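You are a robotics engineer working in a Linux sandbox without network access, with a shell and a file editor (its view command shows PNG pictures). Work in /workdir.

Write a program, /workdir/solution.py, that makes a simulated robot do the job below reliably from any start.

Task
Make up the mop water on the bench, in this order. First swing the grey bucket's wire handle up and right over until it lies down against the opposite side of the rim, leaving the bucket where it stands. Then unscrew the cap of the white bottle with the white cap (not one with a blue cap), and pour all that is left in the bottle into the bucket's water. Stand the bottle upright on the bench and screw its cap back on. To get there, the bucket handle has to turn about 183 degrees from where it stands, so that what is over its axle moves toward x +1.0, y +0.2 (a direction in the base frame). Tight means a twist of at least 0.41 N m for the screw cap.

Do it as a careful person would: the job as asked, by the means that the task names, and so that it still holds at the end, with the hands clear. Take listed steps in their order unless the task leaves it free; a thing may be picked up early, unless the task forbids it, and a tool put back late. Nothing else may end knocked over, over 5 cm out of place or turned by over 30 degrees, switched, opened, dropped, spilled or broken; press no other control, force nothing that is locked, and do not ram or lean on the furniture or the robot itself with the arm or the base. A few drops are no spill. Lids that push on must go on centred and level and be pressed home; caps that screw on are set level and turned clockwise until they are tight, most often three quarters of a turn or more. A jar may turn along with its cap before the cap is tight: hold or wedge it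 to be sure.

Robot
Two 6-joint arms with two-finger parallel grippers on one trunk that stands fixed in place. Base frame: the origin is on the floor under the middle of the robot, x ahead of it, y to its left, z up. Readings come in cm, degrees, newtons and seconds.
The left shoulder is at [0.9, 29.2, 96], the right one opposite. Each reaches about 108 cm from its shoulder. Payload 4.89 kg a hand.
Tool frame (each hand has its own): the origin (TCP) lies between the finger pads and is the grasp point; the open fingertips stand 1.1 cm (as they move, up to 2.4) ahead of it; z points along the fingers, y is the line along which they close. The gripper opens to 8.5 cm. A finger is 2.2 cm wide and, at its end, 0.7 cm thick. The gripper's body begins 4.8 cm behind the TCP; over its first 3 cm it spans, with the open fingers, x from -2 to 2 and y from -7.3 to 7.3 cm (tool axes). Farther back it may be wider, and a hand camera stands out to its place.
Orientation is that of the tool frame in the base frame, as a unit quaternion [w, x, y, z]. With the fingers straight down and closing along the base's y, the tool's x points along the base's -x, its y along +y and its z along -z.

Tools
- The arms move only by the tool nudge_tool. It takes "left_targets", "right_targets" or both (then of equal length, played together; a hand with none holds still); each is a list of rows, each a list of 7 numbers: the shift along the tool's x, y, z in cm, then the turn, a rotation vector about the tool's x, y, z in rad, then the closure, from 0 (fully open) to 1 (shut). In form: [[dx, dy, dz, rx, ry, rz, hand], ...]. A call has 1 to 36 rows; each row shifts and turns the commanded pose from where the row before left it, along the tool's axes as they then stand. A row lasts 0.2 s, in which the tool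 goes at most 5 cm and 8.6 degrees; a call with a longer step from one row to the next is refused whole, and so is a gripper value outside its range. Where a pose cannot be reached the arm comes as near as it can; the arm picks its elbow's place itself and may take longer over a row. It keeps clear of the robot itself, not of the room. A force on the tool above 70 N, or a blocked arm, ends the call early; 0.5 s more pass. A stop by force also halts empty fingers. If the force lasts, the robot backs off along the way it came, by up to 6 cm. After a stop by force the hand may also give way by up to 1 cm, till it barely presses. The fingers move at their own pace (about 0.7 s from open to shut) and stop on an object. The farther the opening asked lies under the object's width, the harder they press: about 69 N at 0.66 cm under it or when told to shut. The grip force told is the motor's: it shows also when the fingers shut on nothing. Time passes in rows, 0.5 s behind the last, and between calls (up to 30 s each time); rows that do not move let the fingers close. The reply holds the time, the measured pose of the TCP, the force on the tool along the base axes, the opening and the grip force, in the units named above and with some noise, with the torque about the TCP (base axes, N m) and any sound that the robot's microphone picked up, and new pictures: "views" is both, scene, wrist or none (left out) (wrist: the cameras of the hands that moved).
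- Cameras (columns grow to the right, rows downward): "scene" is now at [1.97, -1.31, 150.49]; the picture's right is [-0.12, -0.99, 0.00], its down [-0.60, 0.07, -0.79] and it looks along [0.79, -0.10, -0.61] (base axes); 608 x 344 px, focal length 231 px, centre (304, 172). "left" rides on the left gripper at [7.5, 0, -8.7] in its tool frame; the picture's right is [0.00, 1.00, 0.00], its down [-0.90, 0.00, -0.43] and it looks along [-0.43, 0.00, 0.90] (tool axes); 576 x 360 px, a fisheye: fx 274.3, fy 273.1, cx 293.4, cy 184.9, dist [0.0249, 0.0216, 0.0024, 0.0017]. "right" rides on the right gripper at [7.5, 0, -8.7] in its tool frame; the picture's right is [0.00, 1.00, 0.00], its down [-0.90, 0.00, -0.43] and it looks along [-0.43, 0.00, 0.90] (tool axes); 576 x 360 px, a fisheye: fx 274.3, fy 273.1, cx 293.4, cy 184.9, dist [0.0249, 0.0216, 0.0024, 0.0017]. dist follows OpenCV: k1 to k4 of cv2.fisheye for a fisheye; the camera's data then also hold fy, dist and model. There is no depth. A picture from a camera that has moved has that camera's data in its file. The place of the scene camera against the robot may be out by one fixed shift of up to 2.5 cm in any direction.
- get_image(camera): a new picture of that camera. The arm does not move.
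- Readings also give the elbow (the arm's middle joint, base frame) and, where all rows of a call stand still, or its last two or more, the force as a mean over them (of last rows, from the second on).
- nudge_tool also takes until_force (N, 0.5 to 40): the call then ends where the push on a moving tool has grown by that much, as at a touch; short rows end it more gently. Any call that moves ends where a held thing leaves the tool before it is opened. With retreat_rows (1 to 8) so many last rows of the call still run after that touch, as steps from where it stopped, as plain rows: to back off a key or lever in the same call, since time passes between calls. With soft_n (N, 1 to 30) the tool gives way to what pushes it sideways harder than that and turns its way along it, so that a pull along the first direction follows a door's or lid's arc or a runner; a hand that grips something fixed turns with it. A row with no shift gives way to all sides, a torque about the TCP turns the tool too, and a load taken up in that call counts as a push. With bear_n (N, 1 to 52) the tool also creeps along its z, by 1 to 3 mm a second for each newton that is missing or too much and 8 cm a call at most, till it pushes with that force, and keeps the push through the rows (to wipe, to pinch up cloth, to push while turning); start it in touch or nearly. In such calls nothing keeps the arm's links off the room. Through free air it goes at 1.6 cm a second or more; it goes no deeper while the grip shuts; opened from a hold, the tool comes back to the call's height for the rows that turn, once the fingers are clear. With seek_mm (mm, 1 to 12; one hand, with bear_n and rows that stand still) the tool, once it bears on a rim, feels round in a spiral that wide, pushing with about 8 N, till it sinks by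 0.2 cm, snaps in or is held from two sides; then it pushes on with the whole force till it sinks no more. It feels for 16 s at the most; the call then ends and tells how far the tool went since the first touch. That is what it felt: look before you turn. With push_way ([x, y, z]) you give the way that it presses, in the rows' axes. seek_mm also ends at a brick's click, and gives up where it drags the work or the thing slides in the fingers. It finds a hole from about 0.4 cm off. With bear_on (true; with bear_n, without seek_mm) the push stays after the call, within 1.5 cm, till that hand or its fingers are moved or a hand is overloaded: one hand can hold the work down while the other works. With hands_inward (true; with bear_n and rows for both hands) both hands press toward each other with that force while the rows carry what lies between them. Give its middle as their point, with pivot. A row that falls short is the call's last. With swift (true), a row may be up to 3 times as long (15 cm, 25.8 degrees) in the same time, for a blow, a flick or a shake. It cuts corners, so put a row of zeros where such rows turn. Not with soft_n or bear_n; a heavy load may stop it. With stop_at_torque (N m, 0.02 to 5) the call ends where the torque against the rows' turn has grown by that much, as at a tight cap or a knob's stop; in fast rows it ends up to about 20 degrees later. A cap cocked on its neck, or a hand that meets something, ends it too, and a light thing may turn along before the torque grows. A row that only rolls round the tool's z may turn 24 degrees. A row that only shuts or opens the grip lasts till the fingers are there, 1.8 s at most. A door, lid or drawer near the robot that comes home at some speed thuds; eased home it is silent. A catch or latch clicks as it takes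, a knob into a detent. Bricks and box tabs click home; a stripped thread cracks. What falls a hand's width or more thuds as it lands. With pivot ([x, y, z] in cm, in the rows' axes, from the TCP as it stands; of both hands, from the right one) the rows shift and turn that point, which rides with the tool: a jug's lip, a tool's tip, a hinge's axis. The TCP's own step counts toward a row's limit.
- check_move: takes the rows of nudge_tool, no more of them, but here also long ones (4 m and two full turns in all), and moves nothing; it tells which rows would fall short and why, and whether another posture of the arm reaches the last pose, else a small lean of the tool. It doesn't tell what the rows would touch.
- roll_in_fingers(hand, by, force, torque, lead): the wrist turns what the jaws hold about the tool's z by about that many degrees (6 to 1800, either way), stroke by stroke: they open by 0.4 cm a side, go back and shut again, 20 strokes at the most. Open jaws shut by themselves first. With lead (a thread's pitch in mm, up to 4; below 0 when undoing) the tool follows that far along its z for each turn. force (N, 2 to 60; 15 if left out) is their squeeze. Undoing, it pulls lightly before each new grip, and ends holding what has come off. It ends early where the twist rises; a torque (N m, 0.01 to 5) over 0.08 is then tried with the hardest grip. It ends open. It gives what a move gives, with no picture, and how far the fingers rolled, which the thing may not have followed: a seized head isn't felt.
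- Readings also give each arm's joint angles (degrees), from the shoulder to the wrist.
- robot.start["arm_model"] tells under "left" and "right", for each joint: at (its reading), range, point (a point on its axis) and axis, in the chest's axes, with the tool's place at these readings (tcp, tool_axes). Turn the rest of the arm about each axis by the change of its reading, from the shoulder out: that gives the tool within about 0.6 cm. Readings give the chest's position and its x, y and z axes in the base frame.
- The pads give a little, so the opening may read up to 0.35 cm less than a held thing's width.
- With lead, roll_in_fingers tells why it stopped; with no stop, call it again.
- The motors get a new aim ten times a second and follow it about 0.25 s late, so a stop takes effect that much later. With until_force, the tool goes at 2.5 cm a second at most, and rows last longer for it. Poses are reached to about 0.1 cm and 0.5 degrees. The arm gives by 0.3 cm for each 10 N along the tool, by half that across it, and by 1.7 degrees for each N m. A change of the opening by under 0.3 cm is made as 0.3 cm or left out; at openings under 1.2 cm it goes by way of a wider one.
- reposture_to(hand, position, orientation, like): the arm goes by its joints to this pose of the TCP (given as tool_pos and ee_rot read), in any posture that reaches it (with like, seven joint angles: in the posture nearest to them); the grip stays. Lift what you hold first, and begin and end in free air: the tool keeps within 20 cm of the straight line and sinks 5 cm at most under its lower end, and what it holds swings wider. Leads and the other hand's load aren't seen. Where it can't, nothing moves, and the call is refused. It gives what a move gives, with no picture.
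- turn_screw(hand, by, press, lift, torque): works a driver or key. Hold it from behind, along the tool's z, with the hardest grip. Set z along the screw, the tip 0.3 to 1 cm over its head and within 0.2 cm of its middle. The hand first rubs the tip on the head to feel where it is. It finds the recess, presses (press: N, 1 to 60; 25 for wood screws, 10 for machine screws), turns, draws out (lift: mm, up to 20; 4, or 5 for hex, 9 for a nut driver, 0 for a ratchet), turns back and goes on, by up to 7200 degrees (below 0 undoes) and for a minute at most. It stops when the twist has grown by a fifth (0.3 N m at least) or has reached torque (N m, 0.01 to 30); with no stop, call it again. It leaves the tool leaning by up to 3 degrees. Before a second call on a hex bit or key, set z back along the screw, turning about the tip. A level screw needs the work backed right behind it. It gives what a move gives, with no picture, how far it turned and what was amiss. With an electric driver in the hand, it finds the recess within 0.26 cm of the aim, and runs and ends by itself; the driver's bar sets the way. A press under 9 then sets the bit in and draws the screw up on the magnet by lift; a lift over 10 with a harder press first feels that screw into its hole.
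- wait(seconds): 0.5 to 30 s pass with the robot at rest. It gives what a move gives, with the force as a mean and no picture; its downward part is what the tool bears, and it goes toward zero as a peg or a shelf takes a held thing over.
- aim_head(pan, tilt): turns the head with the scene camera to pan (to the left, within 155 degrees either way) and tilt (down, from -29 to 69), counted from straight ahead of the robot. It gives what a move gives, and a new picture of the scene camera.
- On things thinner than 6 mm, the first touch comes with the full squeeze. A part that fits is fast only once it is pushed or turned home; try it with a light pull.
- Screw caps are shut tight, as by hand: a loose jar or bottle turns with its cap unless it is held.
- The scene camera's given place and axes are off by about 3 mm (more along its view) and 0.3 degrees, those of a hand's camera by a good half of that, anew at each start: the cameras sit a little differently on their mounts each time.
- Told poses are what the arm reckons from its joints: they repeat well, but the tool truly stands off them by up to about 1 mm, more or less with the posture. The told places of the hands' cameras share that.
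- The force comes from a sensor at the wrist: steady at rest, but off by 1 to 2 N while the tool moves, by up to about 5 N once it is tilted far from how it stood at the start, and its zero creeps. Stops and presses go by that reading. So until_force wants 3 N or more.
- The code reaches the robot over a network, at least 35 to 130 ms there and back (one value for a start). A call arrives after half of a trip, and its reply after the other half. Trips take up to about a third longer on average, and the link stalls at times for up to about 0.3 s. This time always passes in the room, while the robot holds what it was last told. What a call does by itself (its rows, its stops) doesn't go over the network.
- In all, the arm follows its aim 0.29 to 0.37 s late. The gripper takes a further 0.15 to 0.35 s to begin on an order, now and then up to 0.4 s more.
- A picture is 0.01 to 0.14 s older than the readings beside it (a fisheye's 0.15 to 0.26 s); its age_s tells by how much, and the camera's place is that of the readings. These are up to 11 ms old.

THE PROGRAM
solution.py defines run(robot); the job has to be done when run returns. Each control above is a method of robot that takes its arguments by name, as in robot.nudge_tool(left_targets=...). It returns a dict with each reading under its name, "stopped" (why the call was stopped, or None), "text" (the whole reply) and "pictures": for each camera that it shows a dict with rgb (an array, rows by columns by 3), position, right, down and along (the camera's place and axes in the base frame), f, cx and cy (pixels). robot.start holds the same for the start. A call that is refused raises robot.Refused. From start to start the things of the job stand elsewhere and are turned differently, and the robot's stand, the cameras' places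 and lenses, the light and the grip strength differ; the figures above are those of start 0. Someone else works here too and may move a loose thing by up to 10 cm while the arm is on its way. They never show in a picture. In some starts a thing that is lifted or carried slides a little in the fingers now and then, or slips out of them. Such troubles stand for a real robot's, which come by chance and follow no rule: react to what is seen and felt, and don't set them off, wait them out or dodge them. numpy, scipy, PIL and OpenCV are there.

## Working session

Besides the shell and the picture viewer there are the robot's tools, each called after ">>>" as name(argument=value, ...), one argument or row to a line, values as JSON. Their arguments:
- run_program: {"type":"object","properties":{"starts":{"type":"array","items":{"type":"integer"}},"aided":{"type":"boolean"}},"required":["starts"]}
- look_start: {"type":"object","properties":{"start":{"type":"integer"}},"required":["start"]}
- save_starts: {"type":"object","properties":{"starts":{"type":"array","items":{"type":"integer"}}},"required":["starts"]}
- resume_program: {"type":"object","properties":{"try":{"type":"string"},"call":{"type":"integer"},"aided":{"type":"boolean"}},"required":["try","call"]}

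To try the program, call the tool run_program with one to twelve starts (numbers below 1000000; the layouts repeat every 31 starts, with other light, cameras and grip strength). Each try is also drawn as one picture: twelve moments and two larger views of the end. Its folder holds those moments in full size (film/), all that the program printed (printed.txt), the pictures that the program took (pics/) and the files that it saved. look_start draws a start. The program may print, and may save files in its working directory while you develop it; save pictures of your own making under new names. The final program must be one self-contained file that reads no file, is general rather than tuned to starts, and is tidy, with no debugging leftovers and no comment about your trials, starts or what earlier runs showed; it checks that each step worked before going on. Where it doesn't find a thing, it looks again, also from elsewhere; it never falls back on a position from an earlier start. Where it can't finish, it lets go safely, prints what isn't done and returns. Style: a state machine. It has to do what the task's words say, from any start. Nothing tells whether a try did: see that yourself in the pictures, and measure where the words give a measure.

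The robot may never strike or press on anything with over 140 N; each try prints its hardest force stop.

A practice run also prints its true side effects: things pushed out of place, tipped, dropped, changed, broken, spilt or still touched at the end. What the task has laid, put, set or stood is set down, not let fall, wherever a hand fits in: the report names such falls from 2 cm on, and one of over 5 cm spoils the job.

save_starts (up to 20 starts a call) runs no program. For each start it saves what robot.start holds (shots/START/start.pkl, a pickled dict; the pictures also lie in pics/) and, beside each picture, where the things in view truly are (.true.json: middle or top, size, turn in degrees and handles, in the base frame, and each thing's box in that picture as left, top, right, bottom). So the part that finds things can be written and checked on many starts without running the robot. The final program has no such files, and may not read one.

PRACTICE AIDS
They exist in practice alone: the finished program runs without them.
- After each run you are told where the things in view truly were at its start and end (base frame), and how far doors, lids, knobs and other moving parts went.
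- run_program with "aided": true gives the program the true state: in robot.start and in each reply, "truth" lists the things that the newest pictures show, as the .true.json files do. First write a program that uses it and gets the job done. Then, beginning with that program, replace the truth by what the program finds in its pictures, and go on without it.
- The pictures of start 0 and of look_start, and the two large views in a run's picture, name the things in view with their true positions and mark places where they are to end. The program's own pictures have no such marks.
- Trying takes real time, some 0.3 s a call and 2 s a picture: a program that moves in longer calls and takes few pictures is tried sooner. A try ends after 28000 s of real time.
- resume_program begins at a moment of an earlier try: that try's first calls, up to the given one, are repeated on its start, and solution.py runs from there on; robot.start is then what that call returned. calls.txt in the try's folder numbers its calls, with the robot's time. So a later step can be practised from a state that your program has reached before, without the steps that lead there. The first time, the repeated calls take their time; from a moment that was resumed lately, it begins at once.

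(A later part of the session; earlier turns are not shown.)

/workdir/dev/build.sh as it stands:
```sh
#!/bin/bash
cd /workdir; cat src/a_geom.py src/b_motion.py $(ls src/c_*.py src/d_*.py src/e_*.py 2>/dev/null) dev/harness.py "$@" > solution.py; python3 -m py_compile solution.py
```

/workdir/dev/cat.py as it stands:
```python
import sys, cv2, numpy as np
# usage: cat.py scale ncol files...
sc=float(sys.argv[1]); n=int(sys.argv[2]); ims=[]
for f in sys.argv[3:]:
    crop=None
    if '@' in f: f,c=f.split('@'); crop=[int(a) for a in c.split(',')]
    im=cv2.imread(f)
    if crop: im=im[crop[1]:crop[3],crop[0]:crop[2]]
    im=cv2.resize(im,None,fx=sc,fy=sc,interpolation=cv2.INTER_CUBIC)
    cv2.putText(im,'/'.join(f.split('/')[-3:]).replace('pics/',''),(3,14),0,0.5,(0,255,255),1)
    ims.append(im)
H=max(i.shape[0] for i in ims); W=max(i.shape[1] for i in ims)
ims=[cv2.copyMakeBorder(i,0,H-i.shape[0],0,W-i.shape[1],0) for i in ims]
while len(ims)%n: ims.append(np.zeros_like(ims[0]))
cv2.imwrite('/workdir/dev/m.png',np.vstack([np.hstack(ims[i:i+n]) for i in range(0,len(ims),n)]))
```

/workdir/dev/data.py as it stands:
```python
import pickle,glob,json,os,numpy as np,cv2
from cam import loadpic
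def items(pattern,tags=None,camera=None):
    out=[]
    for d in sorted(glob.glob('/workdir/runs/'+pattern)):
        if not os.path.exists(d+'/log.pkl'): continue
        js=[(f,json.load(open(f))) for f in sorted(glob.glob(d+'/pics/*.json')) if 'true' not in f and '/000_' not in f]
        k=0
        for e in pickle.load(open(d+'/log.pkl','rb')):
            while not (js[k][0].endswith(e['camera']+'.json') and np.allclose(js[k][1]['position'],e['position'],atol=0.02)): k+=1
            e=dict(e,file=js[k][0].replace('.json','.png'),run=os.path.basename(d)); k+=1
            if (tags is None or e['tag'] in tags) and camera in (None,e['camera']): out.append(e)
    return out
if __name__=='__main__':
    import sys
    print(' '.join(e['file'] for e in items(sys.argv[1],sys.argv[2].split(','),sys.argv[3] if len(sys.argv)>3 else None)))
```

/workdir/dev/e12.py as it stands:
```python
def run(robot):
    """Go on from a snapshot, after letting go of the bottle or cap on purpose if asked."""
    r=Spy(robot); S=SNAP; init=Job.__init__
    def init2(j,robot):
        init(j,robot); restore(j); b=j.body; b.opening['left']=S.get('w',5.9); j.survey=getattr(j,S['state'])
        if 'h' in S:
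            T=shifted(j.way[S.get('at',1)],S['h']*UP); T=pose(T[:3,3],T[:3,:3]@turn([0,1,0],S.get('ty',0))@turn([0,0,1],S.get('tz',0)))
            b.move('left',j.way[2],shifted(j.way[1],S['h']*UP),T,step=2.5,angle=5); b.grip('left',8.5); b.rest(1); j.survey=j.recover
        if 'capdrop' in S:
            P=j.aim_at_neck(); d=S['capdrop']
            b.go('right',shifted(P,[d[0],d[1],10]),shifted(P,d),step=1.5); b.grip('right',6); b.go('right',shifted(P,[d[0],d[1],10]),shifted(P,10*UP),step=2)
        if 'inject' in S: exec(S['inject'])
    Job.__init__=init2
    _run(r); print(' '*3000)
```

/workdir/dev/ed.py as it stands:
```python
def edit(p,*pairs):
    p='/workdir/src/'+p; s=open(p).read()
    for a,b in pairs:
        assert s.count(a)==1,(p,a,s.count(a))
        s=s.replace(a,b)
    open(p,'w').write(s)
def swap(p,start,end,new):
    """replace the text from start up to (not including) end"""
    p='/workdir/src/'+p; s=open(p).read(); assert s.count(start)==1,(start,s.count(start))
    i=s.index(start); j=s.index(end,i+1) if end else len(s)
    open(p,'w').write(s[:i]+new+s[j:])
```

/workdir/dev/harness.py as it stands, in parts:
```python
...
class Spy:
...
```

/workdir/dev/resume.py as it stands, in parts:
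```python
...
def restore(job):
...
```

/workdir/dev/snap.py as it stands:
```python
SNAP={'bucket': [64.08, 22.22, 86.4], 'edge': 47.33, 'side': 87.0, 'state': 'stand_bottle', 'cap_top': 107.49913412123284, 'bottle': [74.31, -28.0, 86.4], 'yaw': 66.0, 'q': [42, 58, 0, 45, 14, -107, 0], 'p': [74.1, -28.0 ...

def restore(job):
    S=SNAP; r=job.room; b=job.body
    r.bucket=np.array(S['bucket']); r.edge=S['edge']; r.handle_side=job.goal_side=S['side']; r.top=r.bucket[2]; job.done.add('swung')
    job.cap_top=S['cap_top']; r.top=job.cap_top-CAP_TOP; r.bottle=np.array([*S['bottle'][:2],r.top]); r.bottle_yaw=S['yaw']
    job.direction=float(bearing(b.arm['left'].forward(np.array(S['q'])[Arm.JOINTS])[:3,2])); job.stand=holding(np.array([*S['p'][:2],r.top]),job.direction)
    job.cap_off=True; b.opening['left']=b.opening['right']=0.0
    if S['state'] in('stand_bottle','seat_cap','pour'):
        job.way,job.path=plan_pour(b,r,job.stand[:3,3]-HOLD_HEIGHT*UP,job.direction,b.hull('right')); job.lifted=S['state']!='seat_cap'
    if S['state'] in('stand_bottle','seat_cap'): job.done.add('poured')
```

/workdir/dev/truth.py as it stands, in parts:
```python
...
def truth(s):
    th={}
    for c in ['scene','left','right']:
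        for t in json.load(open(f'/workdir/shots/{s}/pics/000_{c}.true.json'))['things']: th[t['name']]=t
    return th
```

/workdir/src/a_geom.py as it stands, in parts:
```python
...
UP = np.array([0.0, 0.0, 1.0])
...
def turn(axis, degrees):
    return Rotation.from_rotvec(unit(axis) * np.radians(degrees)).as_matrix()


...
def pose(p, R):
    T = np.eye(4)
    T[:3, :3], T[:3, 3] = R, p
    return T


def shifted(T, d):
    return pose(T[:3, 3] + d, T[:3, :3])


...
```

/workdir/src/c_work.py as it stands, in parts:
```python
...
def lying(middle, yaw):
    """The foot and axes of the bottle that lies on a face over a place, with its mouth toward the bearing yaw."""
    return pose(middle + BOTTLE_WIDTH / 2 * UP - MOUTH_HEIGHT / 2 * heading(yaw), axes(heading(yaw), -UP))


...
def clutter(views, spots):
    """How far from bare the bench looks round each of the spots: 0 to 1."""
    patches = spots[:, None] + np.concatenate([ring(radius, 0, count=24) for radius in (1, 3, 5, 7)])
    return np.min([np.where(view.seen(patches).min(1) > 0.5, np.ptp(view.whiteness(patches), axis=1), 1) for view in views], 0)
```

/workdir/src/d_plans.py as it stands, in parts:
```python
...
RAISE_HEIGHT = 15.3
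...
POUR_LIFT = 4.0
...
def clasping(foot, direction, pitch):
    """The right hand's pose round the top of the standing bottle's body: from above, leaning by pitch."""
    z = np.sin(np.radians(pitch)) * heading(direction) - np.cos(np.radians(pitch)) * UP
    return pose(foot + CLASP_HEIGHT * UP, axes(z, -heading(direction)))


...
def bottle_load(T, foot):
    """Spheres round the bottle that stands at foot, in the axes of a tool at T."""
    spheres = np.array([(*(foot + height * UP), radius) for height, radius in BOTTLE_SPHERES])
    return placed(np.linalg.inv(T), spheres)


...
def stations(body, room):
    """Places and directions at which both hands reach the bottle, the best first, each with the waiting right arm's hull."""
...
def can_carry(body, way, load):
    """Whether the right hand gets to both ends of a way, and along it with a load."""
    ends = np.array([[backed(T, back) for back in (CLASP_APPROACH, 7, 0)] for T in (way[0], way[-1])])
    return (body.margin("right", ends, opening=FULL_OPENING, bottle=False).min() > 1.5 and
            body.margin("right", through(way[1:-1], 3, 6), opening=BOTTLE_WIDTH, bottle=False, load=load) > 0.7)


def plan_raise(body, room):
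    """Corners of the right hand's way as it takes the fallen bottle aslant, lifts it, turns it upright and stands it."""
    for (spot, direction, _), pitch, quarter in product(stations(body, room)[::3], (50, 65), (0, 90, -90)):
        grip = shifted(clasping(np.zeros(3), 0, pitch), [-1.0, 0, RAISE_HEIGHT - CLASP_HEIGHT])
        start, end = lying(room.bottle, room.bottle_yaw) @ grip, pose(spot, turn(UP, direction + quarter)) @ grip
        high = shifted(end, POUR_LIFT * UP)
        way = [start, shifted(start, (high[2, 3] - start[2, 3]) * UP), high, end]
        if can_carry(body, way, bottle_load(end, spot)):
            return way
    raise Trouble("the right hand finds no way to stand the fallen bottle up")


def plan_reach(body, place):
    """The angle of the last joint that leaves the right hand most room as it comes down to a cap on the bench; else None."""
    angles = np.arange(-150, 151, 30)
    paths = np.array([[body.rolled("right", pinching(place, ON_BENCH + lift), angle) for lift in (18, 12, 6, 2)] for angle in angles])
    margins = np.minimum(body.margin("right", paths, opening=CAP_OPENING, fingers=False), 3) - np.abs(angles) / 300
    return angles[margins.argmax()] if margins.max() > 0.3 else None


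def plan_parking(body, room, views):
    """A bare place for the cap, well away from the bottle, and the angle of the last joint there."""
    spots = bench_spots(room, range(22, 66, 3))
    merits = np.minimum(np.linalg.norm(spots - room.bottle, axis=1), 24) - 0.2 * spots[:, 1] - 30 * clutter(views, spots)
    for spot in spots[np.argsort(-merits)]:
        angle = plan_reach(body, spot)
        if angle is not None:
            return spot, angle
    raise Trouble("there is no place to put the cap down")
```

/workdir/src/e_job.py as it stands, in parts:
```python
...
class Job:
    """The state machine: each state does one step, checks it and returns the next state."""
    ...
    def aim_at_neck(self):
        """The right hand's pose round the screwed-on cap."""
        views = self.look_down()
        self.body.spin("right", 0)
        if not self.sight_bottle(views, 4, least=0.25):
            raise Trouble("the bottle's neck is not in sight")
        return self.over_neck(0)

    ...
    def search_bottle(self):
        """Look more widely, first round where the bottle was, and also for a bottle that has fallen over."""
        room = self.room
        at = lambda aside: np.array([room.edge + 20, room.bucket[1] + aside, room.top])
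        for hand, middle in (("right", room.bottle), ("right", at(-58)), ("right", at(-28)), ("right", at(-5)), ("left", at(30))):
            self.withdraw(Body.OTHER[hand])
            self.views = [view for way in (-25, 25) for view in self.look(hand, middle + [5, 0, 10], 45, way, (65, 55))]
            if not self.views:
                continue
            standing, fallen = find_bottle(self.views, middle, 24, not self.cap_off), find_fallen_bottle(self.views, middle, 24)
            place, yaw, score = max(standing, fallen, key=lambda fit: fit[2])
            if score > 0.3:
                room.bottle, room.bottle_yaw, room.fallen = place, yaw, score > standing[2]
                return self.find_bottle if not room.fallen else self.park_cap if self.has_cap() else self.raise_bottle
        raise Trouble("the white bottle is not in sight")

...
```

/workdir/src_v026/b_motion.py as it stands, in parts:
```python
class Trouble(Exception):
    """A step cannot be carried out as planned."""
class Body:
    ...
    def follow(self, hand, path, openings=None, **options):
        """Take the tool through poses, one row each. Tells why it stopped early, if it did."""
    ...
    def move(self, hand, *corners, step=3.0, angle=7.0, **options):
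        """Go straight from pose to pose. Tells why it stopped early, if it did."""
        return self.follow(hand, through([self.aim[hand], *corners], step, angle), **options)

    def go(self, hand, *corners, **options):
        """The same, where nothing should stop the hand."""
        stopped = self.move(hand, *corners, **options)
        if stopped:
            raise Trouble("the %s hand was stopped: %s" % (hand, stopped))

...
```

```bash
cd /workdir/dev && python3 - <<'E'
from ed import *
swap('d_plans.py','def plan_raise','def plan_reach','''def plan_raise(body, room):
    """Corners of the right hand's way as it takes the fallen bottle by two faces, lifts it, turns it upright and stands it."""
    ends = [pose(spot, turn(UP, direction + quarter)) for spot, direction, _ in stations(body, room)[::3] for quarter in (0, 90, -90)]
    for pitch, roll in product((50, 65, 80, 90, 100), (0, 180)):
        grip = pose([-1.0, 0, RAISE_HEIGHT], clasping(np.zeros(3), 0, pitch)[:3, :3] @ turn([0, 0, 1], roll))
        start = lying(room.bottle, room.bottle_yaw) @ grip
        for end in ends:
            high = shifted(end @ grip, POUR_LIFT * UP)
            way = [start, shifted(start, (high[2, 3] - start[2, 3]) * UP), high, end @ grip]
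            if can_carry(body, way, bottle_load(grip, np.zeros(3))):
                return way
    raise Trouble("the right hand finds no way to stand the fallen bottle up")


''')
E
python3 p8.py 0 | cut -c1-170 | sed 's/the right hand finds no way to stand the fallen bottle up//; s/  */ /g'
```

```text
 0 rel [ 18.1 -26.8] abs [ 65.5 -20.2] yaw -25 park [ 8. -64.] 0 pitch 65 h -17 spot [ 17. -42.] hold -17.0 reach 0 0.8s
 1 rel [ 23.9 -28.2] abs [ 71.3 -13.2] yaw 38 park [ 8. -64.] 0 pitch 80 h -13 spot [ 17. -38.] hold -13.0 reach 0 0.7s
 2 rel [ 28. -21.1] abs [75.4 1.9] yaw -5 park [ 8. -64.] 0 FAIL 1.0s
 3 rel [ 10. -47.9] abs [ 57.4 -38.1] yaw -117 park [ 17. -64.] 0 pitch 50 h -21 spot [ 17. -44.] hold -21.0 reach 0 0.5s
 4 rel [ 17.3 -30.7] abs [ 64.7 -15.7] yaw -49 park [ 8. -64.] 0 pitch 50 h -13 spot [ 17. -38.] hold -13.0 reach 0 0.3s
 5 rel [ 17.9 -41.3] abs [ 65.3 -26.3] yaw 42 park [ 8. -64.] 0 pitch 65 h -21 spot [ 17. -42.] hold -21.0 reach 0 0.6s
 6 rel [ 26. -39.8] abs [ 78.4 -19.8] yaw -1 park [ 8. -64.] 0 pitch 90 h -5 spot [ 17. -40.] hold -5.0 reach 0 0.8s
 7 rel [ 29.2 -49.2] abs [ 71.6 -39. ] yaw -5 park [ 8. -64.] 0 pitch 80 h 73 spot [ 17. -44.] hold -17.0 reach 0 0.9s
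 8 rel [ 20.3 -38.8] abs [ 72.7 -42.4] yaw -45 park [ 8. -64.] 0 pitch 65 h -25 spot [ 8. -38.] hold -25.0 reach 0 0.5s
 9 rel [ 18.2 -24.5] abs [70.6 -2.4] yaw 34 park [ 8. -64.] 0 FAIL 1.1s
10 rel [ 18.5 -40.4] abs [ 60.9 -25.4] yaw -8 park [ 8. -64.] 0 pitch 65 h -17 spot [ 17. -40.] hold -17.0 reach 0 0.6s
11 rel [ 4.1 -50.2] abs [ 51.5 -27.9] yaw -150 park [ 17. -64.] 0 pitch 65 h -21 spot [ 17. -44.] hold -21.0 reach 0 0.7s
12 rel [ 23.8 -32.2] abs [ 71.2 -19.5] yaw -53 park [ 8. -64.] 0 pitch 65 h -13 spot [ 17. -40.] hold -13.0 reach 0 0.6s
13 rel [ 11.1 -44.7] abs [ 53.5 -22.4] yaw -59 park [ 17. -64.] 0 pitch 50 h -21 spot [ 17. -44.] hold -21.0 reach 0 0.5s
14 rel [ 18.3 -24.8] abs [65.7 -9.8] yaw -14 park [ 8. -64.] 0 pitch 80 h -13 spot [ 17. -38.] hold -13.0 reach 0 0.6s
15 rel [ 15.9 -30.1] abs [ 63.3 -11.4] yaw -34 park [ 8. -64.] 0 pitch 50 h -9 spot [ 17. -38.] hold -9.0 reach 0 0.4s
16 rel [ 18.1 -46.5] abs [ 70.5 -42.6] yaw -29 park [ 8. -64.] 0 pitch 65 h -17 spot [ 14. -40.] hold -17.0 reach 0 0.5s
17 rel [ 13. -43.3] abs [ 65.4 -26.2] yaw -108 park [ 8. -64.] 0 pitch 50 h -21 spot [ 17. -44.] hold -21.0 reach 0 0.5s
18 rel [ 18. -59.4] abs [ 60.4 -39.4] yaw -63 park [ 8. -37.] 0 pitch 50 h -5 spot [ 11. -24.] hold -5.0 reach 0 0.1s
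19 rel [ 29.4 -39.8] abs [ 76.8 -18.2] yaw -21 park [ 8. -64.] 0 pitch 80 h -13 spot [ 17. -40.] hold -13.0 reach 0 0.7s
20 rel [ 21.8 -58.2] abs [ 64.2 -48.2] yaw -40 park [ 8. -37.] 0 pitch 65 h -5 spot [ 11. -24.] hold -5.0 reach -30 0.1s
21 rel [ 23.5 -43.8] abs [ 75.9 -23.8] yaw -1 park [ 8. -64.] 0 pitch 80 h -25 spot [ 17. -44.] hold -25.0 reach 0 0.8s
22 rel [ 23.6 -49.9] abs [ 71. -41.9] yaw -41 park [ 8. -64.] 0 pitch 65 h -21 spot [ 17. -44.] hold -21.0 reach 0 0.6s
23 rel [ 5.8 -14.7] abs [53.2 0.9] yaw 154 park [ 8. -64.] 0 pitch 50 h -29 spot [ 11. -42.] hold -29.0 reach 0 0.8s
24 rel [ 30.5 -50.9] abs [ 77.9 -28.9] yaw -10 park [ 8. -64.] 0 FAIL 0.9s
25 rel [ 9.8 -57.2] abs [ 57.2 -49.1] yaw -126 park [ 17. -34.] 0 pitch 50 h -33 spot [ 8. -44.] hold -33.0 reach 30 0.2s
26 rel [ 22.4 -29.8] abs [ 64.8 -12. ] yaw -12 park [ 8. -64.] 0 pitch 80 h -13 spot [ 17. -40.] hold -13.0 reach 0 0.7s
27 rel [ 21.7 -44.8] abs [ 69.1 -40.3] yaw 14 park [ 8. -64.] 0 pitch 80 h -25 spot [ 14. -44.] hold -25.0 reach 0 0.9s
28 rel [ 18.8 -50.4] abs [ 66.2 -35.4] yaw -67 park [ 8. -64.] -60 pitch 50 h -25 spot [ 17. -44.] hold -25.0 reach 0 0.4s
29 rel [ 9.6 -34.9] abs [ 62. -12.5] yaw 93 park [ 8. -64.] 0 pitch 80 h -9 spot [ 17. -38.] hold -9.0 reach 0 0.8s
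30 rel [ 20.9 -33.8] abs [ 68.3 -11.2] yaw -65 park [ 8. -64.] 0 pitch 50 h -13 spot [ 17. -40.] hold -13.0 reach 0 0.5s
 0 rel [ 16.1 -59.8] abs [ 63.5 -53.2] yaw -56 park [ 8. -37.] 0 FAIL 0.0s
 1 rel [ 17.3 -33.9] abs [ 64.7 -18.9] yaw -31 park [ 8. -64.] 0 pitch 65 h -13 spot [ 17. -38.] hold -13.0 reach 0 0.5s
 2 rel [ 14.5 -49.2] abs [ 61.9 -26.2] yaw -76 park [ 8. -25.] 0 pitch 50 h -21 spot [ 17. -44.] hold -21.0 reach 0 0.3s
 3 rel [ 23.6 -31.6] abs [ 71. -21.8] yaw -13 park [ 8. -64.] 0 pitch 80 h -13 spot [ 17. -40.] hold -13.0 reach 0 0.8s
 4 rel [ 26.2 -45.6] abs [ 73.6 -30.6] yaw -31 park [ 8. -64.] 0 pitch 80 h -25 spot [ 17. -44.] hold -25.0 reach 0 0.8s
```

```bash
cd /workdir/dev && python3 - <<'E'
from ed import *
edit('d_plans.py',('range(22, 66, 3)','range(22, 77, 3)'),
('merits = np.minimum(np.linalg.norm(spots - room.bottle, axis=1), 24) - 0.2 * spots[:, 1] - 30 * clutter(views, spots)',
 '''merits = np.minimum(np.linalg.norm(spots - room.bottle, axis=1), 22) - 30 * clutter(views, spots)
    merits -= 0.3 * np.abs(room.bucket[1] - spots[:, 1] - 60)'''))
E
python3 p8.py 1 | grep -E "FAIL|None" | sed 's/the right hand finds no way to stand the fallen bottle up//; s/  */ /g'; cd ..; python3 dev/resume.py 026_start228 stand_bottle dev/e12.py h=3 w=0
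```

```text
13 rel [ 7.7 -24.2] abs [50.1 -1.9] yaw 130 park [ 8. -61.] 0 FAIL 1.0s
call 73
```

>>> resume_program(
  try="026_start228",
  call=73,
)

```text
start 228: the program ran to its end; ended at 457 s after 105 calls; force stops 0; side effects: none; picture: runs/031_start228/film.png
truly, at the start (base frame, cm): bucket handle middle [63.4, 9.0, 109.8], turned to 93.0 degrees (shut 93.0, open -93.0); neutral cleaner bottle middle [74.3, -28.1, 96.6], turned 62.0 degrees; bucket middle [64.1, 22.3, 99.2], turned -3.0 degrees; pad bench top top [92.3, 15.0, 86.0], turned -90.0 degrees
truly, at the end (base frame, cm): bucket handle middle [64.9, 35.5, 109.8], turned to -93.0 degrees (shut 93.0, open -93.0); neutral cleaner bottle middle [63.7, -19.7, 96.6], turned 65.0 degrees; bucket middle [64.1, 22.3, 99.2], turned -3.0 degrees; pad bench top top [92.3, 15.0, 86.0], turned -90.0 degrees
truly, parts that move: bucket handle turns from 93 (shut) to -93 (open) degrees: 93 at the start, -93 to 93 on the way, -93 at the end; trigger turns from 0 (shut) to 20 (open) degrees: -0 at the start, -0 to -0 on the way, -0 at the end; glove drawer slides from 0 (shut) to 400 (open) mm: 0 at the start, 0 to 0 on the way, 0 at the end; brush drawer slides from 0 (shut) to 400 (open) mm: 0 at the start, 0 to 0 on the way, 0 at the end
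```

```bash
cd /workdir && cat > dev/sk.sh <<'E'
#!/bin/bash
# skeleton of a log: states, findings, stops, messages
grep -E '^=====|^  >|STOP|heard|^[a-zA-Z]' runs/$1/printed.txt | sed -E 's/STOP: stopped in (row [0-9]+)[^:]*:(.{25}).*the commanded pose[^|]*/STOP \1\2/; s/ q=\[[^]]*\]//g; s/np.float64//g; s/np.int64//g; s/ T=\[[^]]*\]//; s/array//; s/([0-9]\.[0-9]{2})[0-9]+/\1/g; s/\|\| fingers rolled:/rolled/; s/\| strokes.*//; s/  +/ /g' | cut -c1-${2:-170}
E
chmod +x dev/sk.sh; dev/sk.sh 031_start228
```

```text
===== recover
===== search_bottle
 > find_bottle (([ 65.15, -19.14, 86. ]), (55.5), (0.43))
 > find_fallen_bottle (([83.59, -3.74, 86. ]), 88, (0.22))
===== find_bottle
 > find_bottle (([ 65.15, -19.11, 86. ]), (55.5), (0.42))
 > plan_hold None
===== park_cap
 > plan_parking (([ 58.33, -38.78, 86. ]), (0))
 #24 nudge {'until_force': 5} t=270.4 Rx12 p=[58.5,-38.67,88.34] F=[-0.2,0.5,0.4] w=3.37 g=75.8 STOP row 10 the force on the tool ch|| 
===== shift_bottle
 > find_bottle (([ 65.29, -19.17, 86. ]), (55.5), (0.39))
 #37 nudge {'until_force': 5} t=293.5 Rx12 p=[64.31,-19.85,103.3] F=[-0.5,0.0,0.7] w=6.77 g=74.8 STOP row 5 the force on the tool ch|| 
 > find_bottle (([ 64.16, -19.81, 86. ]), (70.5), (0.39))
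===== find_bottle
 > find_bottle (([ 64.11, -19.77, 86. ]), (79.5), (0.41))
 > plan_hold -10.5
===== fetch_cap
 > find_cap (([ 58.71, -38.57, 86. ]), (1.04))
 > find_cap (([ 58.65, -38.66, 86. ]), (0.97))
 #59 nudge {'until_force': 4} t=326.7 Rx28 p=[58.69,-38.62,90.18] F=[-0.2,0.4,0.3] w=0.0 g=66.2 STOP row 18 the force on the tool ch|| 
 > felt 87.78
===== find_bottle
 > find_bottle (([ 64.15, -19.77, 86. ]), (75.0), (0.38))
 > plan_hold -15.0
===== hold_bottle
 > find_bottle (([ 63.88, -19.77, 86. ]), (70.5), (0.52))
===== seat_cap
 > find_bottle (([ 64.03, -19.71, 86. ]), (70.5), (0.42))
 #84 nudge {'until_force': 5} t=381.8 Rx17 p=[64.07,-19.74,108.09] F=[0.9,0.2,0.3] w=3.37 g=75.2 STOP row 15 the force on the tool ch|| 
 #86 nudge {'until_force': 5} t=384.4 Rx10 p=[64.03,-19.48,108.34] F=[0.5,0.1,-0.6] w=3.37 g=75.6 STOP row 6 the force on the tool ch|| 
 > caught True
===== tighten_cap
 #91 roll_ {'hand': 'right', 'by': 720, 'force': 30, 'lead': 3, 'torque': 0.8} t=418.0 Rx0 p=[64.04,-19.7,108.1] F=[0.0,0.2,-0.5] w=4.92 g=0.0 STOP: the twist at the wris
 #95 nudge {'until_force': 4} t=426.9 Rx28 p=[64.11,-19.7,109.93] F=[-0.3,0.2,0.9] w=0.0 g=66.5 STOP row 21 the force on the tool ch|| 
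 > felt 107.53
===== finish
 > find_bottle (([ 63.72, -19.54, 86. ]), (70.5), (0.65))
The mop water is made up.
```

```bash
cd /workdir && python3 dev/resume.py 026_start228 stand_bottle dev/e12.py h=2 ty=-22
```

```text
call 73
```

>>> resume_program(
  try="026_start228",
  call=73,
)

```text
start 228: the program ran to its end; ended at 482 s after 165 calls; force stops 0; side effects: flask neutral tipped; picture: runs/032_start228/film.png
truly, at the start (base frame, cm): bucket handle middle [63.4, 9.0, 109.8], turned to 93.0 degrees (shut 93.0, open -93.0); neutral cleaner bottle middle [74.3, -28.1, 96.6], turned 62.0 degrees; bucket middle [64.1, 22.3, 99.2], turned -3.0 degrees; pad bench top top [92.3, 15.0, 86.0], turned -90.0 degrees
truly, at the end (base frame, cm): bucket handle middle [64.9, 35.5, 109.8], turned to -93.0 degrees (shut 93.0, open -93.0); neutral cleaner bottle middle [78.0, -17.7, 90.1], turned 62.0 degrees; bucket middle [64.1, 22.3, 99.2], turned -3.0 degrees; pad bench top top [92.3, 15.0, 86.0], turned -90.0 degrees
truly, parts that move: bucket handle turns from 93 (shut) to -93 (open) degrees: 93 at the start, -93 to 93 on the way, -93 at the end; trigger turns from 0 (shut) to 20 (open) degrees: -0 at the start, -0 to -0 on the way, -0 at the end; glove drawer slides from 0 (shut) to 400 (open) mm: 0 at the start, 0 to 0 on the way, 0 at the end
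```

```bash
cd /workdir && dev/sk.sh 032_start228 | head -60; cd dev; python3 cat.py 0.9 3 $(python3 data.py 032_start228 search_bottle,raise_bottle | cut -d' ' -f1-6)
```

```text
 #1 nudge t=218.4 Lx34 p=[64.63,-14.25,131.13] F=[1.7,3.5,-1.7] w=5.92 g=0.1 STOP row 17 the held thing left the || heard: thud
===== recover
===== search_bottle
 > find_bottle (([ 74.8, -22.9, 86. ]), (45.0), (0.15))
 > find_fallen_bottle (([ 78.96, -17.94, 86. ]), 334, (0.28))
 > find_bottle (([ 75.77, -29.89, 86. ]), (75.0), (0.14))
 > find_fallen_bottle (([ 78.8, -17.6, 86. ]), 336, (0.38))
===== park_cap
 > plan_parking (([ 58.33, -38.78, 86. ]), (0))
 #27 nudge {'until_force': 5} t=275.9 Rx12 p=[58.36,-38.8,88.33] F=[0.5,0.1,0.7] w=3.37 g=75.5 STOP row 10 the force on the tool ch|| 
===== search_bottle
 > find_bottle (([ 81.8 , -30.66, 86. ]), (-4.5), (0.19))
 > find_fallen_bottle (([ 78.4 , -17.73, 86. ]), 333, (0.41))
===== raise_bottle
 > find_fallen_bottle (([ 78.63, -17.73, 86. ]), 333, (0.40))
raise_bottle: the right hand finds no way to stand the fallen bottle up
===== recover
===== search_bottle
 > find_bottle (([ 81.8 , -30.69, 86. ]), (-4.5), (0.19))
 > find_fallen_bottle (([ 78.44, -17.73, 86. ]), 333, (0.40))
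===== raise_bottle
 > find_fallen_bottle (([ 78.69, -17.55, 86. ]), 332, (0.40))
raise_bottle: the right hand finds no way to stand the fallen bottle up
===== recover
===== search_bottle
 > find_bottle (([ 81.99, -30.35, 86. ]), (15.0), (0.18))
 > find_fallen_bottle (([ 78.39, -17.73, 86. ]), 333, (0.40))
===== raise_bottle
 > find_fallen_bottle (([ 78.69, -17.56, 86. ]), 332, (0.41))
raise_bottle: the right hand finds no way to stand the fallen bottle up
===== recover
===== search_bottle
 > find_bottle (([ 81.76, -30.61, 86. ]), (84.0), (0.21))
 > find_fallen_bottle (([ 78.4 , -17.74, 86. ]), 333, (0.41))
===== raise_bottle
 > find_fallen_bottle (([ 78.7 , -17.57, 86. ]), 332, (0.41))
raise_bottle: the right hand finds no way to stand the fallen bottle up
===== recover
===== search_bottle
 > find_bottle (([ 81.8 , -30.62, 86. ]), (-4.5), (0.19))
 > find_fallen_bottle (([ 78.4, -17.8, 86. ]), 333, (0.40))
===== raise_bottle
 > find_fallen_bottle (([ 78.7 , -17.56, 86. ]), 332, (0.40))
raise_bottle: the right hand finds no way to stand the fallen bottle up
===== recover
===== search_bottle
 > find_bottle (([ 81.79, -30.65, 86. ]), (84.0), (0.16))
 > find_fallen_bottle (([ 78.41, -17.74, 86. ]), 333, (0.39))
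===== raise_bottle
 > find_fallen_bottle (([ 78.66, -17.61, 86. ]), 332, (0.42))
raise_bottle: the right hand finds no way to stand the fallen bottle up
===== recover
===== give_up
Not done: screwing the cap back on
```

View /workdir/dev/m.png

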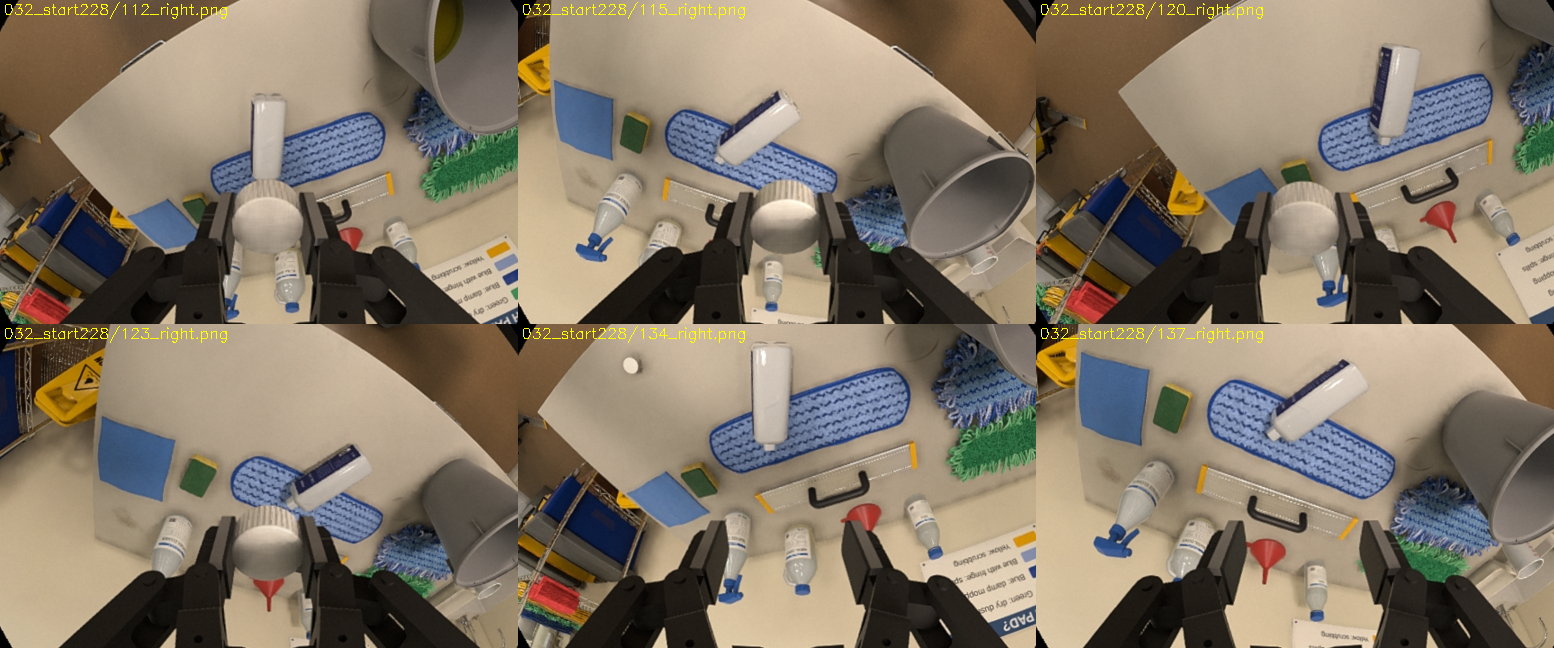

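```bash
cd /workdir/dev && python3 - <<'E'
from ed import *
swap('d_plans.py','def plan_raise','def plan_reach','''def plan_raise(body, room):
    """Corners of the right hand's way as it takes the fallen bottle by two faces, lifts it, turns it upright and stands it.
    Where that is out of reach, the way only lays it down nearer."""
    places = stations(body, room)[::3]
    upright = [pose(spot, turn(UP, direction + quarter)) for spot, direction, _ in places for quarter in (0, 90, -90)]
    nearer = [lying(spot, yaw) for spot, *_ in places for yaw in (-90, -135)]
    for ends, height, pitches in ((upright, RAISE_HEIGHT, (50, 65, 80, 90, 100)), (nearer, 9.0, (90, 115, 65))):
        for pitch, roll, end in product(pitches, (0, 180), ends):
            grip = pose([-1.0, 0, height], clasping(np.zeros(3), 0, pitch)[:3, :3] @ turn([0, 0, 1], roll))
            start, high = lying(room.bottle, room.bottle_yaw) @ grip, shifted(end @ grip, POUR_LIFT * UP)
            way = [start, shifted(start, (high[2, 3] - start[2, 3]) * UP), high, end @ grip]
            if can_carry(body, way, bottle_load(grip, np.zeros(3))):
                return way
    raise Trouble("the right hand finds no way to take up the fallen bottle")


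''')
edit('e_job.py',('middle + [5, 0, 10], 45','middle + [10, 0, 8], 45'))
E
python3 p8.py 0 | grep -E "FAIL|None" | sed 's/the right hand finds no way to take up the fallen bottle//; s/  */ /g'; cd ..; python3 dev/resume.py 026_start228 stand_bottle dev/e12.py h=2 ty=-22
```

```text
call 73
```

>>> resume_program(
  try="026_start228",
  call=73,
)

```text
start 228: the program ran to its end; ended at 491 s after 108 calls; force stops 0; side effects: none; picture: runs/033_start228/film.png
truly, at the start (base frame, cm): bucket handle middle [63.4, 9.0, 109.8], turned to 93.0 degrees (shut 93.0, open -93.0); neutral cleaner bottle middle [74.3, -28.1, 96.6], turned 62.0 degrees; bucket middle [64.1, 22.3, 99.2], turned -3.0 degrees; pad bench top top [92.3, 15.0, 86.0], turned -90.0 degrees
truly, at the end (base frame, cm): bucket handle middle [64.9, 35.5, 109.8], turned to -93.0 degrees (shut 93.0, open -93.0); neutral cleaner bottle middle [64.2, -20.0, 96.6], turned 65.0 degrees; bucket middle [64.1, 22.3, 99.2], turned -3.0 degrees; pad bench top top [92.3, 15.0, 86.0], turned -90.0 degrees
truly, parts that move: bucket handle turns from 93 (shut) to -93 (open) degrees: 93 at the start, -93 to 93 on the way, -93 at the end; trigger turns from 0 (shut) to 20 (open) degrees: -0 at the start, -0 to -0 on the way, -0 at the end; glove drawer slides from 0 (shut) to 400 (open) mm: 0 at the start, 0 to 0 on the way, 0 at the end; brush drawer slides from 0 (shut) to 400 (open) mm: 0 at the start, 0 to 0 on the way, 0 at the end
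```

```bash
cd /workdir && dev/sk.sh 033_start228 150 | head -24; head -8 runs/033_start228/printed.txt | cut -c1-220
```

```text
===== recover
===== search_bottle
 > find_bottle (([ 69.5 , -15.06, 86. ]), (79.5), (0.14))
 > find_fallen_bottle (([ 72.03, -25.28, 86. ]), 326, (0.41))
===== park_cap
 > plan_parking (([ 58.33, -38.78, 86. ]), (0))
 #21 nudge {'until_force': 5} t=271.2 Rx12 p=[58.43,-38.77,88.35] F=[-0.2,0.6,1.0] w=3.37 g=76.0 STOP row 9 the force on the tool ch|| 
===== search_bottle
 > find_bottle (([ 92.75, -16.5 , 86. ]), (55.5), (0.10))
 > find_fallen_bottle (([ 71.93, -25.17, 86. ]), 326, (0.51))
===== raise_bottle
 > find_fallen_bottle (([ 72.41, -25.05, 86. ]), 325, (0.38))
 #42 nudge {'until_force': 5} t=327.1 Rx22 p=[63.24,-19.37,101.67] F=[1.2,-0.9,-1.1] w=6.81 g=74.4 STOP row 14 the force on the tool ch|| 
===== find_bottle
 > find_bottle (([ 64.37, -19.94, 86. ]), (70.5), (0.38))
 > plan_hold -19.5
===== fetch_cap
 > find_cap (([ 58.42, -38.63, 86. ]), (1.04))
 > find_cap (([ 58.39, -38.74, 86. ]), (0.98))
 #62 nudge {'until_force': 4} t=361.8 Rx28 p=[58.38,-38.84,90.19] F=[-0.2,-0.5,1.7] w=0.0 g=61.7 STOP row 18 the force on the tool ch|| 
 > felt 87.79
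===== find_bottle
 > find_bottle (([ 64.34, -19.86, 86. ]), (75.0), (0.38))
 > plan_hold -15.0
   #1 nudge  t=222.1 Lx34 p=[64.88,-18.99,105.28] F=[1.4,2.2,-1.5] T=[-0.26,-0.09,-0.42] w=6.62 g=66.0 q=[41,41,0,56,-16,-105,6]
   #2 nudge  t=223.4 Lx1 p=[64.88,-18.99,105.29] F=[1.3,2.0,-1.2] T=[-0.26,-0.12,-0.39] w=8.51 g=0.1 q=[41,41,0,56,-16,-105,6]
   #3 wait {'seconds': 1} t=224.9 Lx0 p=[64.88,-18.99,105.28] F=[1.0,2.1,-1.3] T=[-0.27,-0.15,-0.39] w=8.51 g=0.0 q=[41,41,0,56,-16,-105,6] Rx0 p=[74.31,-27.99,118.11] F=[-0.9,-0.2,-0.4] T=[0.03,-0.09,-0.01] w=3.37 g=75.
   #4 get_i {'camera': 'scene'} t=None
   #5 get_i {'camera': 'left'} t=None
   #6 get_i {'camera': 'right'} t=None
===== recover
   #7 nudge  t=226.0 Lx1 p=[64.88,-18.99,105.28] F=[1.5,1.7,-1.1] T=[-0.24,-0.09,-0.37] w=8.51 g=0.2 q=[41,41,0,56,-16,-105,6]
```

```bash
cd /workdir && python3 dev/resume.py 026_start230 seat_cap dev/e12.py
```

```text
call 101
```

>>> resume_program(
  try="026_start230",
  call=108,
)

```text
start 230: the program ran to its end; ended at 548 s after 76 calls; force stops 0; side effects: none; picture: runs/034_start230/film.png
truly, at the start (base frame, cm): bucket handle middle [43.5, 18.9, 109.8], turned to 93.0 degrees (shut 93.0, open -93.0); neutral cleaner bottle middle [60.6, -28.2, 96.6], turned 143.0 degrees; bucket middle [56.3, 22.3, 99.2], turned -75.0 degrees; pad bench top top [87.3, 10.0, 86.0], turned -90.0 degrees; screw cap middle [60.6, -28.2, 106.6], turned 143.0 degrees
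truly, at the end (base frame, cm): bucket handle middle [69.1, 25.7, 109.8], turned to -93.0 degrees (shut 93.0, open -93.0); neutral cleaner bottle middle [58.9, -21.7, 96.6], turned 168.0 degrees; bucket middle [56.3, 22.3, 99.2], turned -75.0 degrees; pad bench top top [87.3, 10.0, 86.0], turned -90.0 degrees
truly, parts that move: bucket handle turns from 93 (shut) to -93 (open) degrees: 93 at the start, -93 to 93 on the way, -93 at the end; brush drawer slides from 0 (shut) to 400 (open) mm: 0 at the start, 0 to 0 on the way, 0 at the end; glove drawer slides from 0 (shut) to 400 (open) mm: 0 at the start, 0 to 0 on the way, 0 at the end
```

```bash
cd /workdir && dev/sk.sh 034_start230 150; python3 dev/resume.py 026_start241 stand_bottle dev/e12.py h=2 tz=25 at=0; python3 dev/resume.py 026_start241 stand_bottle dev/e12.py h=2 tz=25
```

```text
===== seat_cap
 > find_bottle (([ 58.93, -21.89, 86.04]), (79.5), (0.40))
 #9 nudge {'until_force': 5} t=302.6 Rx17 p=[58.96,-21.89,108.82] F=[0.5,-0.6,0.9] w=3.33 g=56.6 STOP row 12 the force on the tool ch|| 
 #11 nudge {'until_force': 5} t=306.1 Rx10 p=[58.83,-21.22,109.08] F=[0.1,-0.9,-0.1] w=3.33 g=56.4 STOP row 10 the force on the tool ch|| 
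 > caught True
===== tighten_cap
 #16 roll_ {'hand': 'right', 'by': 720, 'force': 30, 'lead': 3, 'torque': 0.8} t=372.9 Rx0 p=[58.91,-21.63,111.29] F=[0.2,0.6,1.1] w=0.0 g=45.2 STOP: 
 #20 nudge {'until_force': 4} t=380.3 Rx28 p=[58.98,-21.92,111.33] F=[0.3,0.3,1.3] w=0.0 g=49.2 STOP row 12 the force on the tool ch|| 
 > felt 108.93
===== unscrew_cap
 > find_bottle (([ 59.09, -21.25, 86.04]), (79.5), (0.35))
 #33 nudge {'until_force': 4} t=400.9 Rx28 p=[59.09,-21.2,111.31] F=[-0.3,1.0,1.6] w=0.0 g=47.1 STOP row 10 the force on the tool ch|| 
 > felt 108.91
 #38 roll_ {'hand': 'right', 'by': -900, 'force': 50, 'lead': -3} t=416.5 Rx0 p=[58.56,-21.36,110.49] F=[0.5,0.2,-0.6] w=3.54 g=61.1 STOP: it has come
===== seat_cap
 > find_bottle (([ 58.92, -21.68, 86.04]), (79.5), (0.39))
 #49 nudge {'until_force': 5} t=433.3 Rx17 p=[59.0,-21.67,110.86] F=[0.8,0.0,1.2] w=3.4 g=60.6 STOP row 5 the force on the tool ch|| 
 > caught False
 #54 nudge {'until_force': 5} t=440.2 Rx17 p=[58.9,-21.66,110.92] F=[0.8,0.2,1.5] w=3.4 g=60.6 STOP row 4 the force on the tool ch|| 
 #55 nudge {'bear_n': 10, 'seek_mm': 4} t=446.0 Rx10 p=[59.1,-21.54,109.6] F=[0.5,0.6,2.0] w=3.4 g=60.7 STOP row 10 it sank and bears again,|| the rig
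 #57 nudge {'until_force': 5} t=448.9 Rx10 p=[59.1,-21.28,109.78] F=[0.4,-0.6,0.1] w=3.4 g=60.5 STOP row 7 the force on the tool ch|| 
 > caught True
===== tighten_cap
 #62 roll_ {'hand': 'right', 'by': 720, 'force': 30, 'lead': 3, 'torque': 0.8} t=508.3 Rx0 p=[58.86,-21.56,108.6] F=[0.7,0.0,-0.4] w=5.13 g=0.1 STOP: 
 #66 nudge {'until_force': 4} t=517.7 Rx28 p=[59.14,-21.53,109.7] F=[0.3,-0.3,0.8] w=0.0 g=49.3 STOP row 23 the force on the tool ch|| 
 > felt 107.30
===== finish
 > find_bottle (([ 58.56, -21.87, 86.04]), (84.0), (0.14))
The closed bottle is not seen standing where it was put.
The mop water is made up.
call 87
call 87
```

```bash
cd /workdir && grep -E '#(9|10|11|12|13|14|15|16|38|62) ' runs/034_start230/printed.txt | sed -E 's/ q=\[[^]]*\]//g' | cut -c1-330; cd dev; python3 cat.py 1.2 2 $(python3 data.py 034_start230 unscrew_cap,finish | tr ' ' '\n' | tail -3) $(python3 data.py 034_start230 seat_cap| tr ' ' '\n' | tail -1)
```

```text
   #9 nudge {'until_force': 5} t=302.6 Rx17 p=[58.96,-21.89,108.82] F=[0.5,-0.6,0.9] T=[0.06,0.08,0.02] w=3.33 g=56.6 STOP: stopped in row 12 (right hand): the force on the tool changed by as much as was asked; the commanded pose now lies on the row's line, as far along as the tool got || 
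   #10 nudge  t=303.6 Rx1 p=[58.92,-21.9,109.05] F=[0.2,0.0,-0.3] T=[-0.01,0.03,0.01] w=3.33 g=56.1
   #11 nudge {'until_force': 5} t=306.1 Rx10 p=[58.83,-21.22,109.08] F=[0.1,-0.9,-0.1] T=[0.01,0.01,0.0] w=3.33 g=56.4 STOP: stopped in row 10 (right hand): the force on the tool changed by as much as was asked; the commanded pose now lies on the row's line, as far along as the tool got || 
   #12 nudge  t=307.1 Rx1 p=[58.94,-21.85,108.95] F=[0.0,0.2,-0.1] T=[-0.04,0.01,0.03] w=3.33 g=56.5
   #13 nudge  t=308.0 Rx1 p=[58.95,-21.87,108.82] F=[0.0,0.1,2.1] T=[0.0,0.03,0.03] w=3.33 g=56.6
   #14 nudge  t=309.4 Rx1 p=[58.94,-21.87,108.74] F=[0.0,0.0,0.3] T=[-0.06,0.0,0.02] w=4.59 g=0.2
   #15 nudge  t=310.4 Rx1 p=[58.94,-21.91,108.37] F=[-0.2,-1.3,1.0] T=[-0.11,-0.02,0.01] w=4.59 g=1.4
   #16 roll_ {'hand': 'right', 'by': 720, 'force': 30, 'lead': 3, 'torque': 0.8} t=372.9 Rx0 p=[58.91,-21.63,111.29] F=[0.2,0.6,1.1] T=[-0.07,0.02,-0.01] w=0.0 g=45.2 STOP: the grip shut on nothing || fingers rolled: 501.0 | strokes: 5 | stopped: the grip shut on nothing
   #38 roll_ {'hand': 'right', 'by': -900, 'force': 50, 'lead': -3} t=416.5 Rx0 p=[58.56,-21.36,110.49] F=[0.5,0.2,-0.6] T=[-0.02,0.08,0.01] w=3.54 g=61.1 STOP: it has come off its thread and is still held || fingers rolled: -150.0 | strokes: 2 | stopped: it has come off its thread and is still held
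   #62 roll_ {'hand': 'right', 'by': 720, 'force': 30, 'lead': 3, 'torque': 0.8} t=508.3 Rx0 p=[58.86,-21.56,108.6] F=[0.7,0.0,-0.4] T=[0.0,0.1,0.02] w=5.13 g=0.1 STOP: the twist at the wrist rose to the torque asked for || heard: thud | fingers rolled: 551.0 | strokes: 6 | stopped: the twist at the wrist rose to the torque aske
```

View /workdir/dev/m.png

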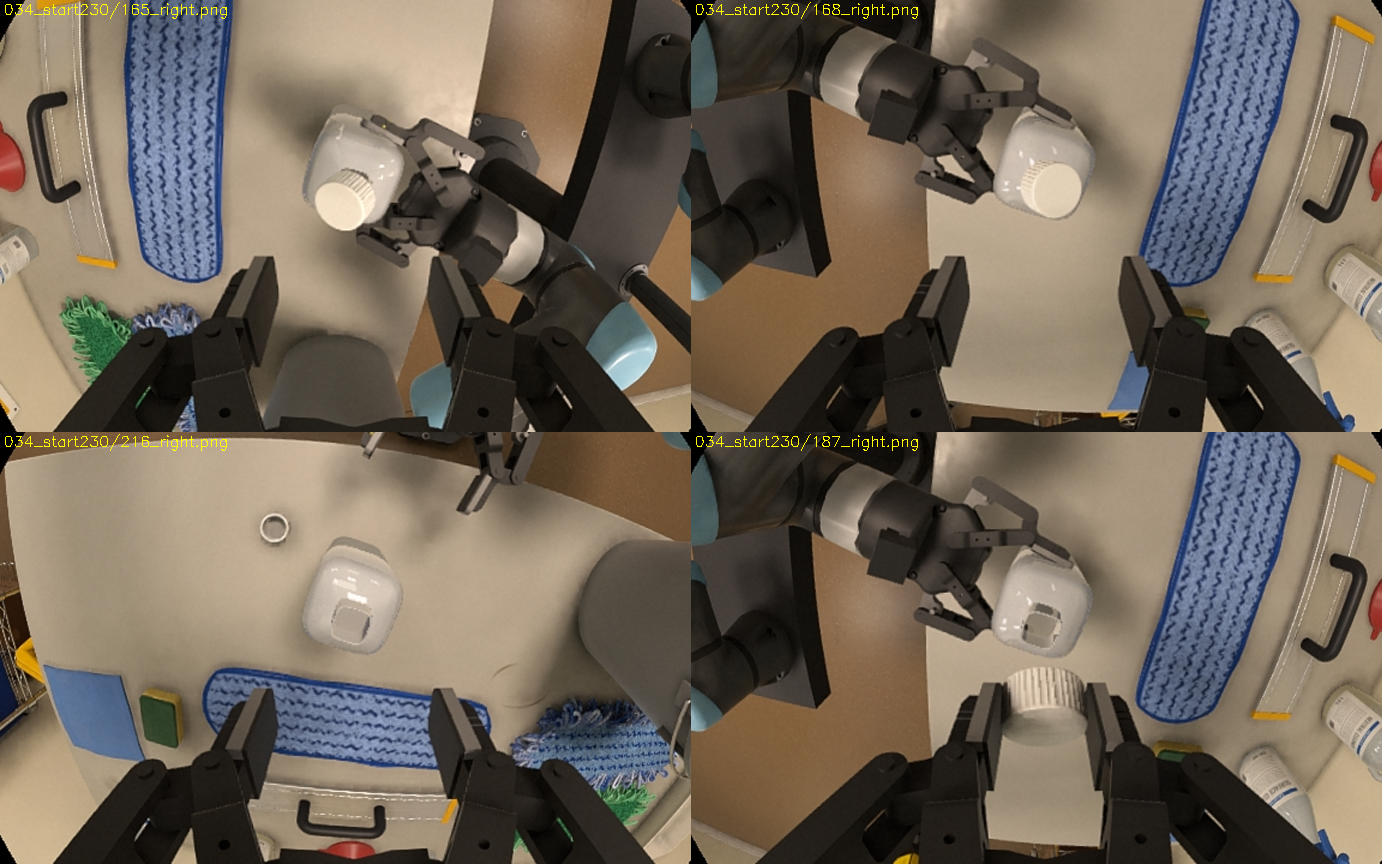

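```bash
cd /workdir && cat > dev/e13.py <<'E'
def run(robot):
    r=Spy(robot,verbose=False); j=Job(r); restore(j); b=j.body; b.opening['left']=0
    def see(m=''):
        for c in ('right','scene','left'):
            r.truth.pop('screw cap',None); r.get_image(camera=c)
            if 'screw cap' in r.truth: break
        t=r.truth.get('screw cap'); n=r.truth.get('neutral cleaner bottle'); T=b.pose('right')
        print(m,'tcp',T[:3,3],'w',b.width('right'),'cap',t and (t['centre'],t['tilt'],np.round((np.array(t['centre'])-T[:3,3])@T[:3,:3],2)),'bottle',n and (n['centre'],n['tilt']))
    def probes():
        free=shifted(b.aim['right'],0.2*UP); b.go('right',free); o=[]
        for d in (free[:3,0],-free[:3,0],free[:3,1],-free[:3,1]):
            s=b.move('right',shifted(free,0.9*d),step=0.1,until_force=5); o.append((round(float((b.pose('right')[:3,3]-free[:3,3])@d),2),bool(s))); b.go('right',free)
        print('  probes',o)
    see('start'); pinch=j.aim_at_neck(); print(pinch[:3,3]); b.go('right',shifted(pinch,3*UP),step=1.5)
    for width in (0,4,8):
        b.move('right',shifted(pinch,-1.2*UP),step=0.25,until_force=5); see('touch')
        if width: print(b.follow('right',[b.aim['right']]*10,bear_n=10,seek_mm=width)); see('sought')
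        probes(); see('probed')
    print(' '*3000)
E
python3 dev/resume.py 026_start230 seat_cap dev/e13.py
```

```text
call 101
```

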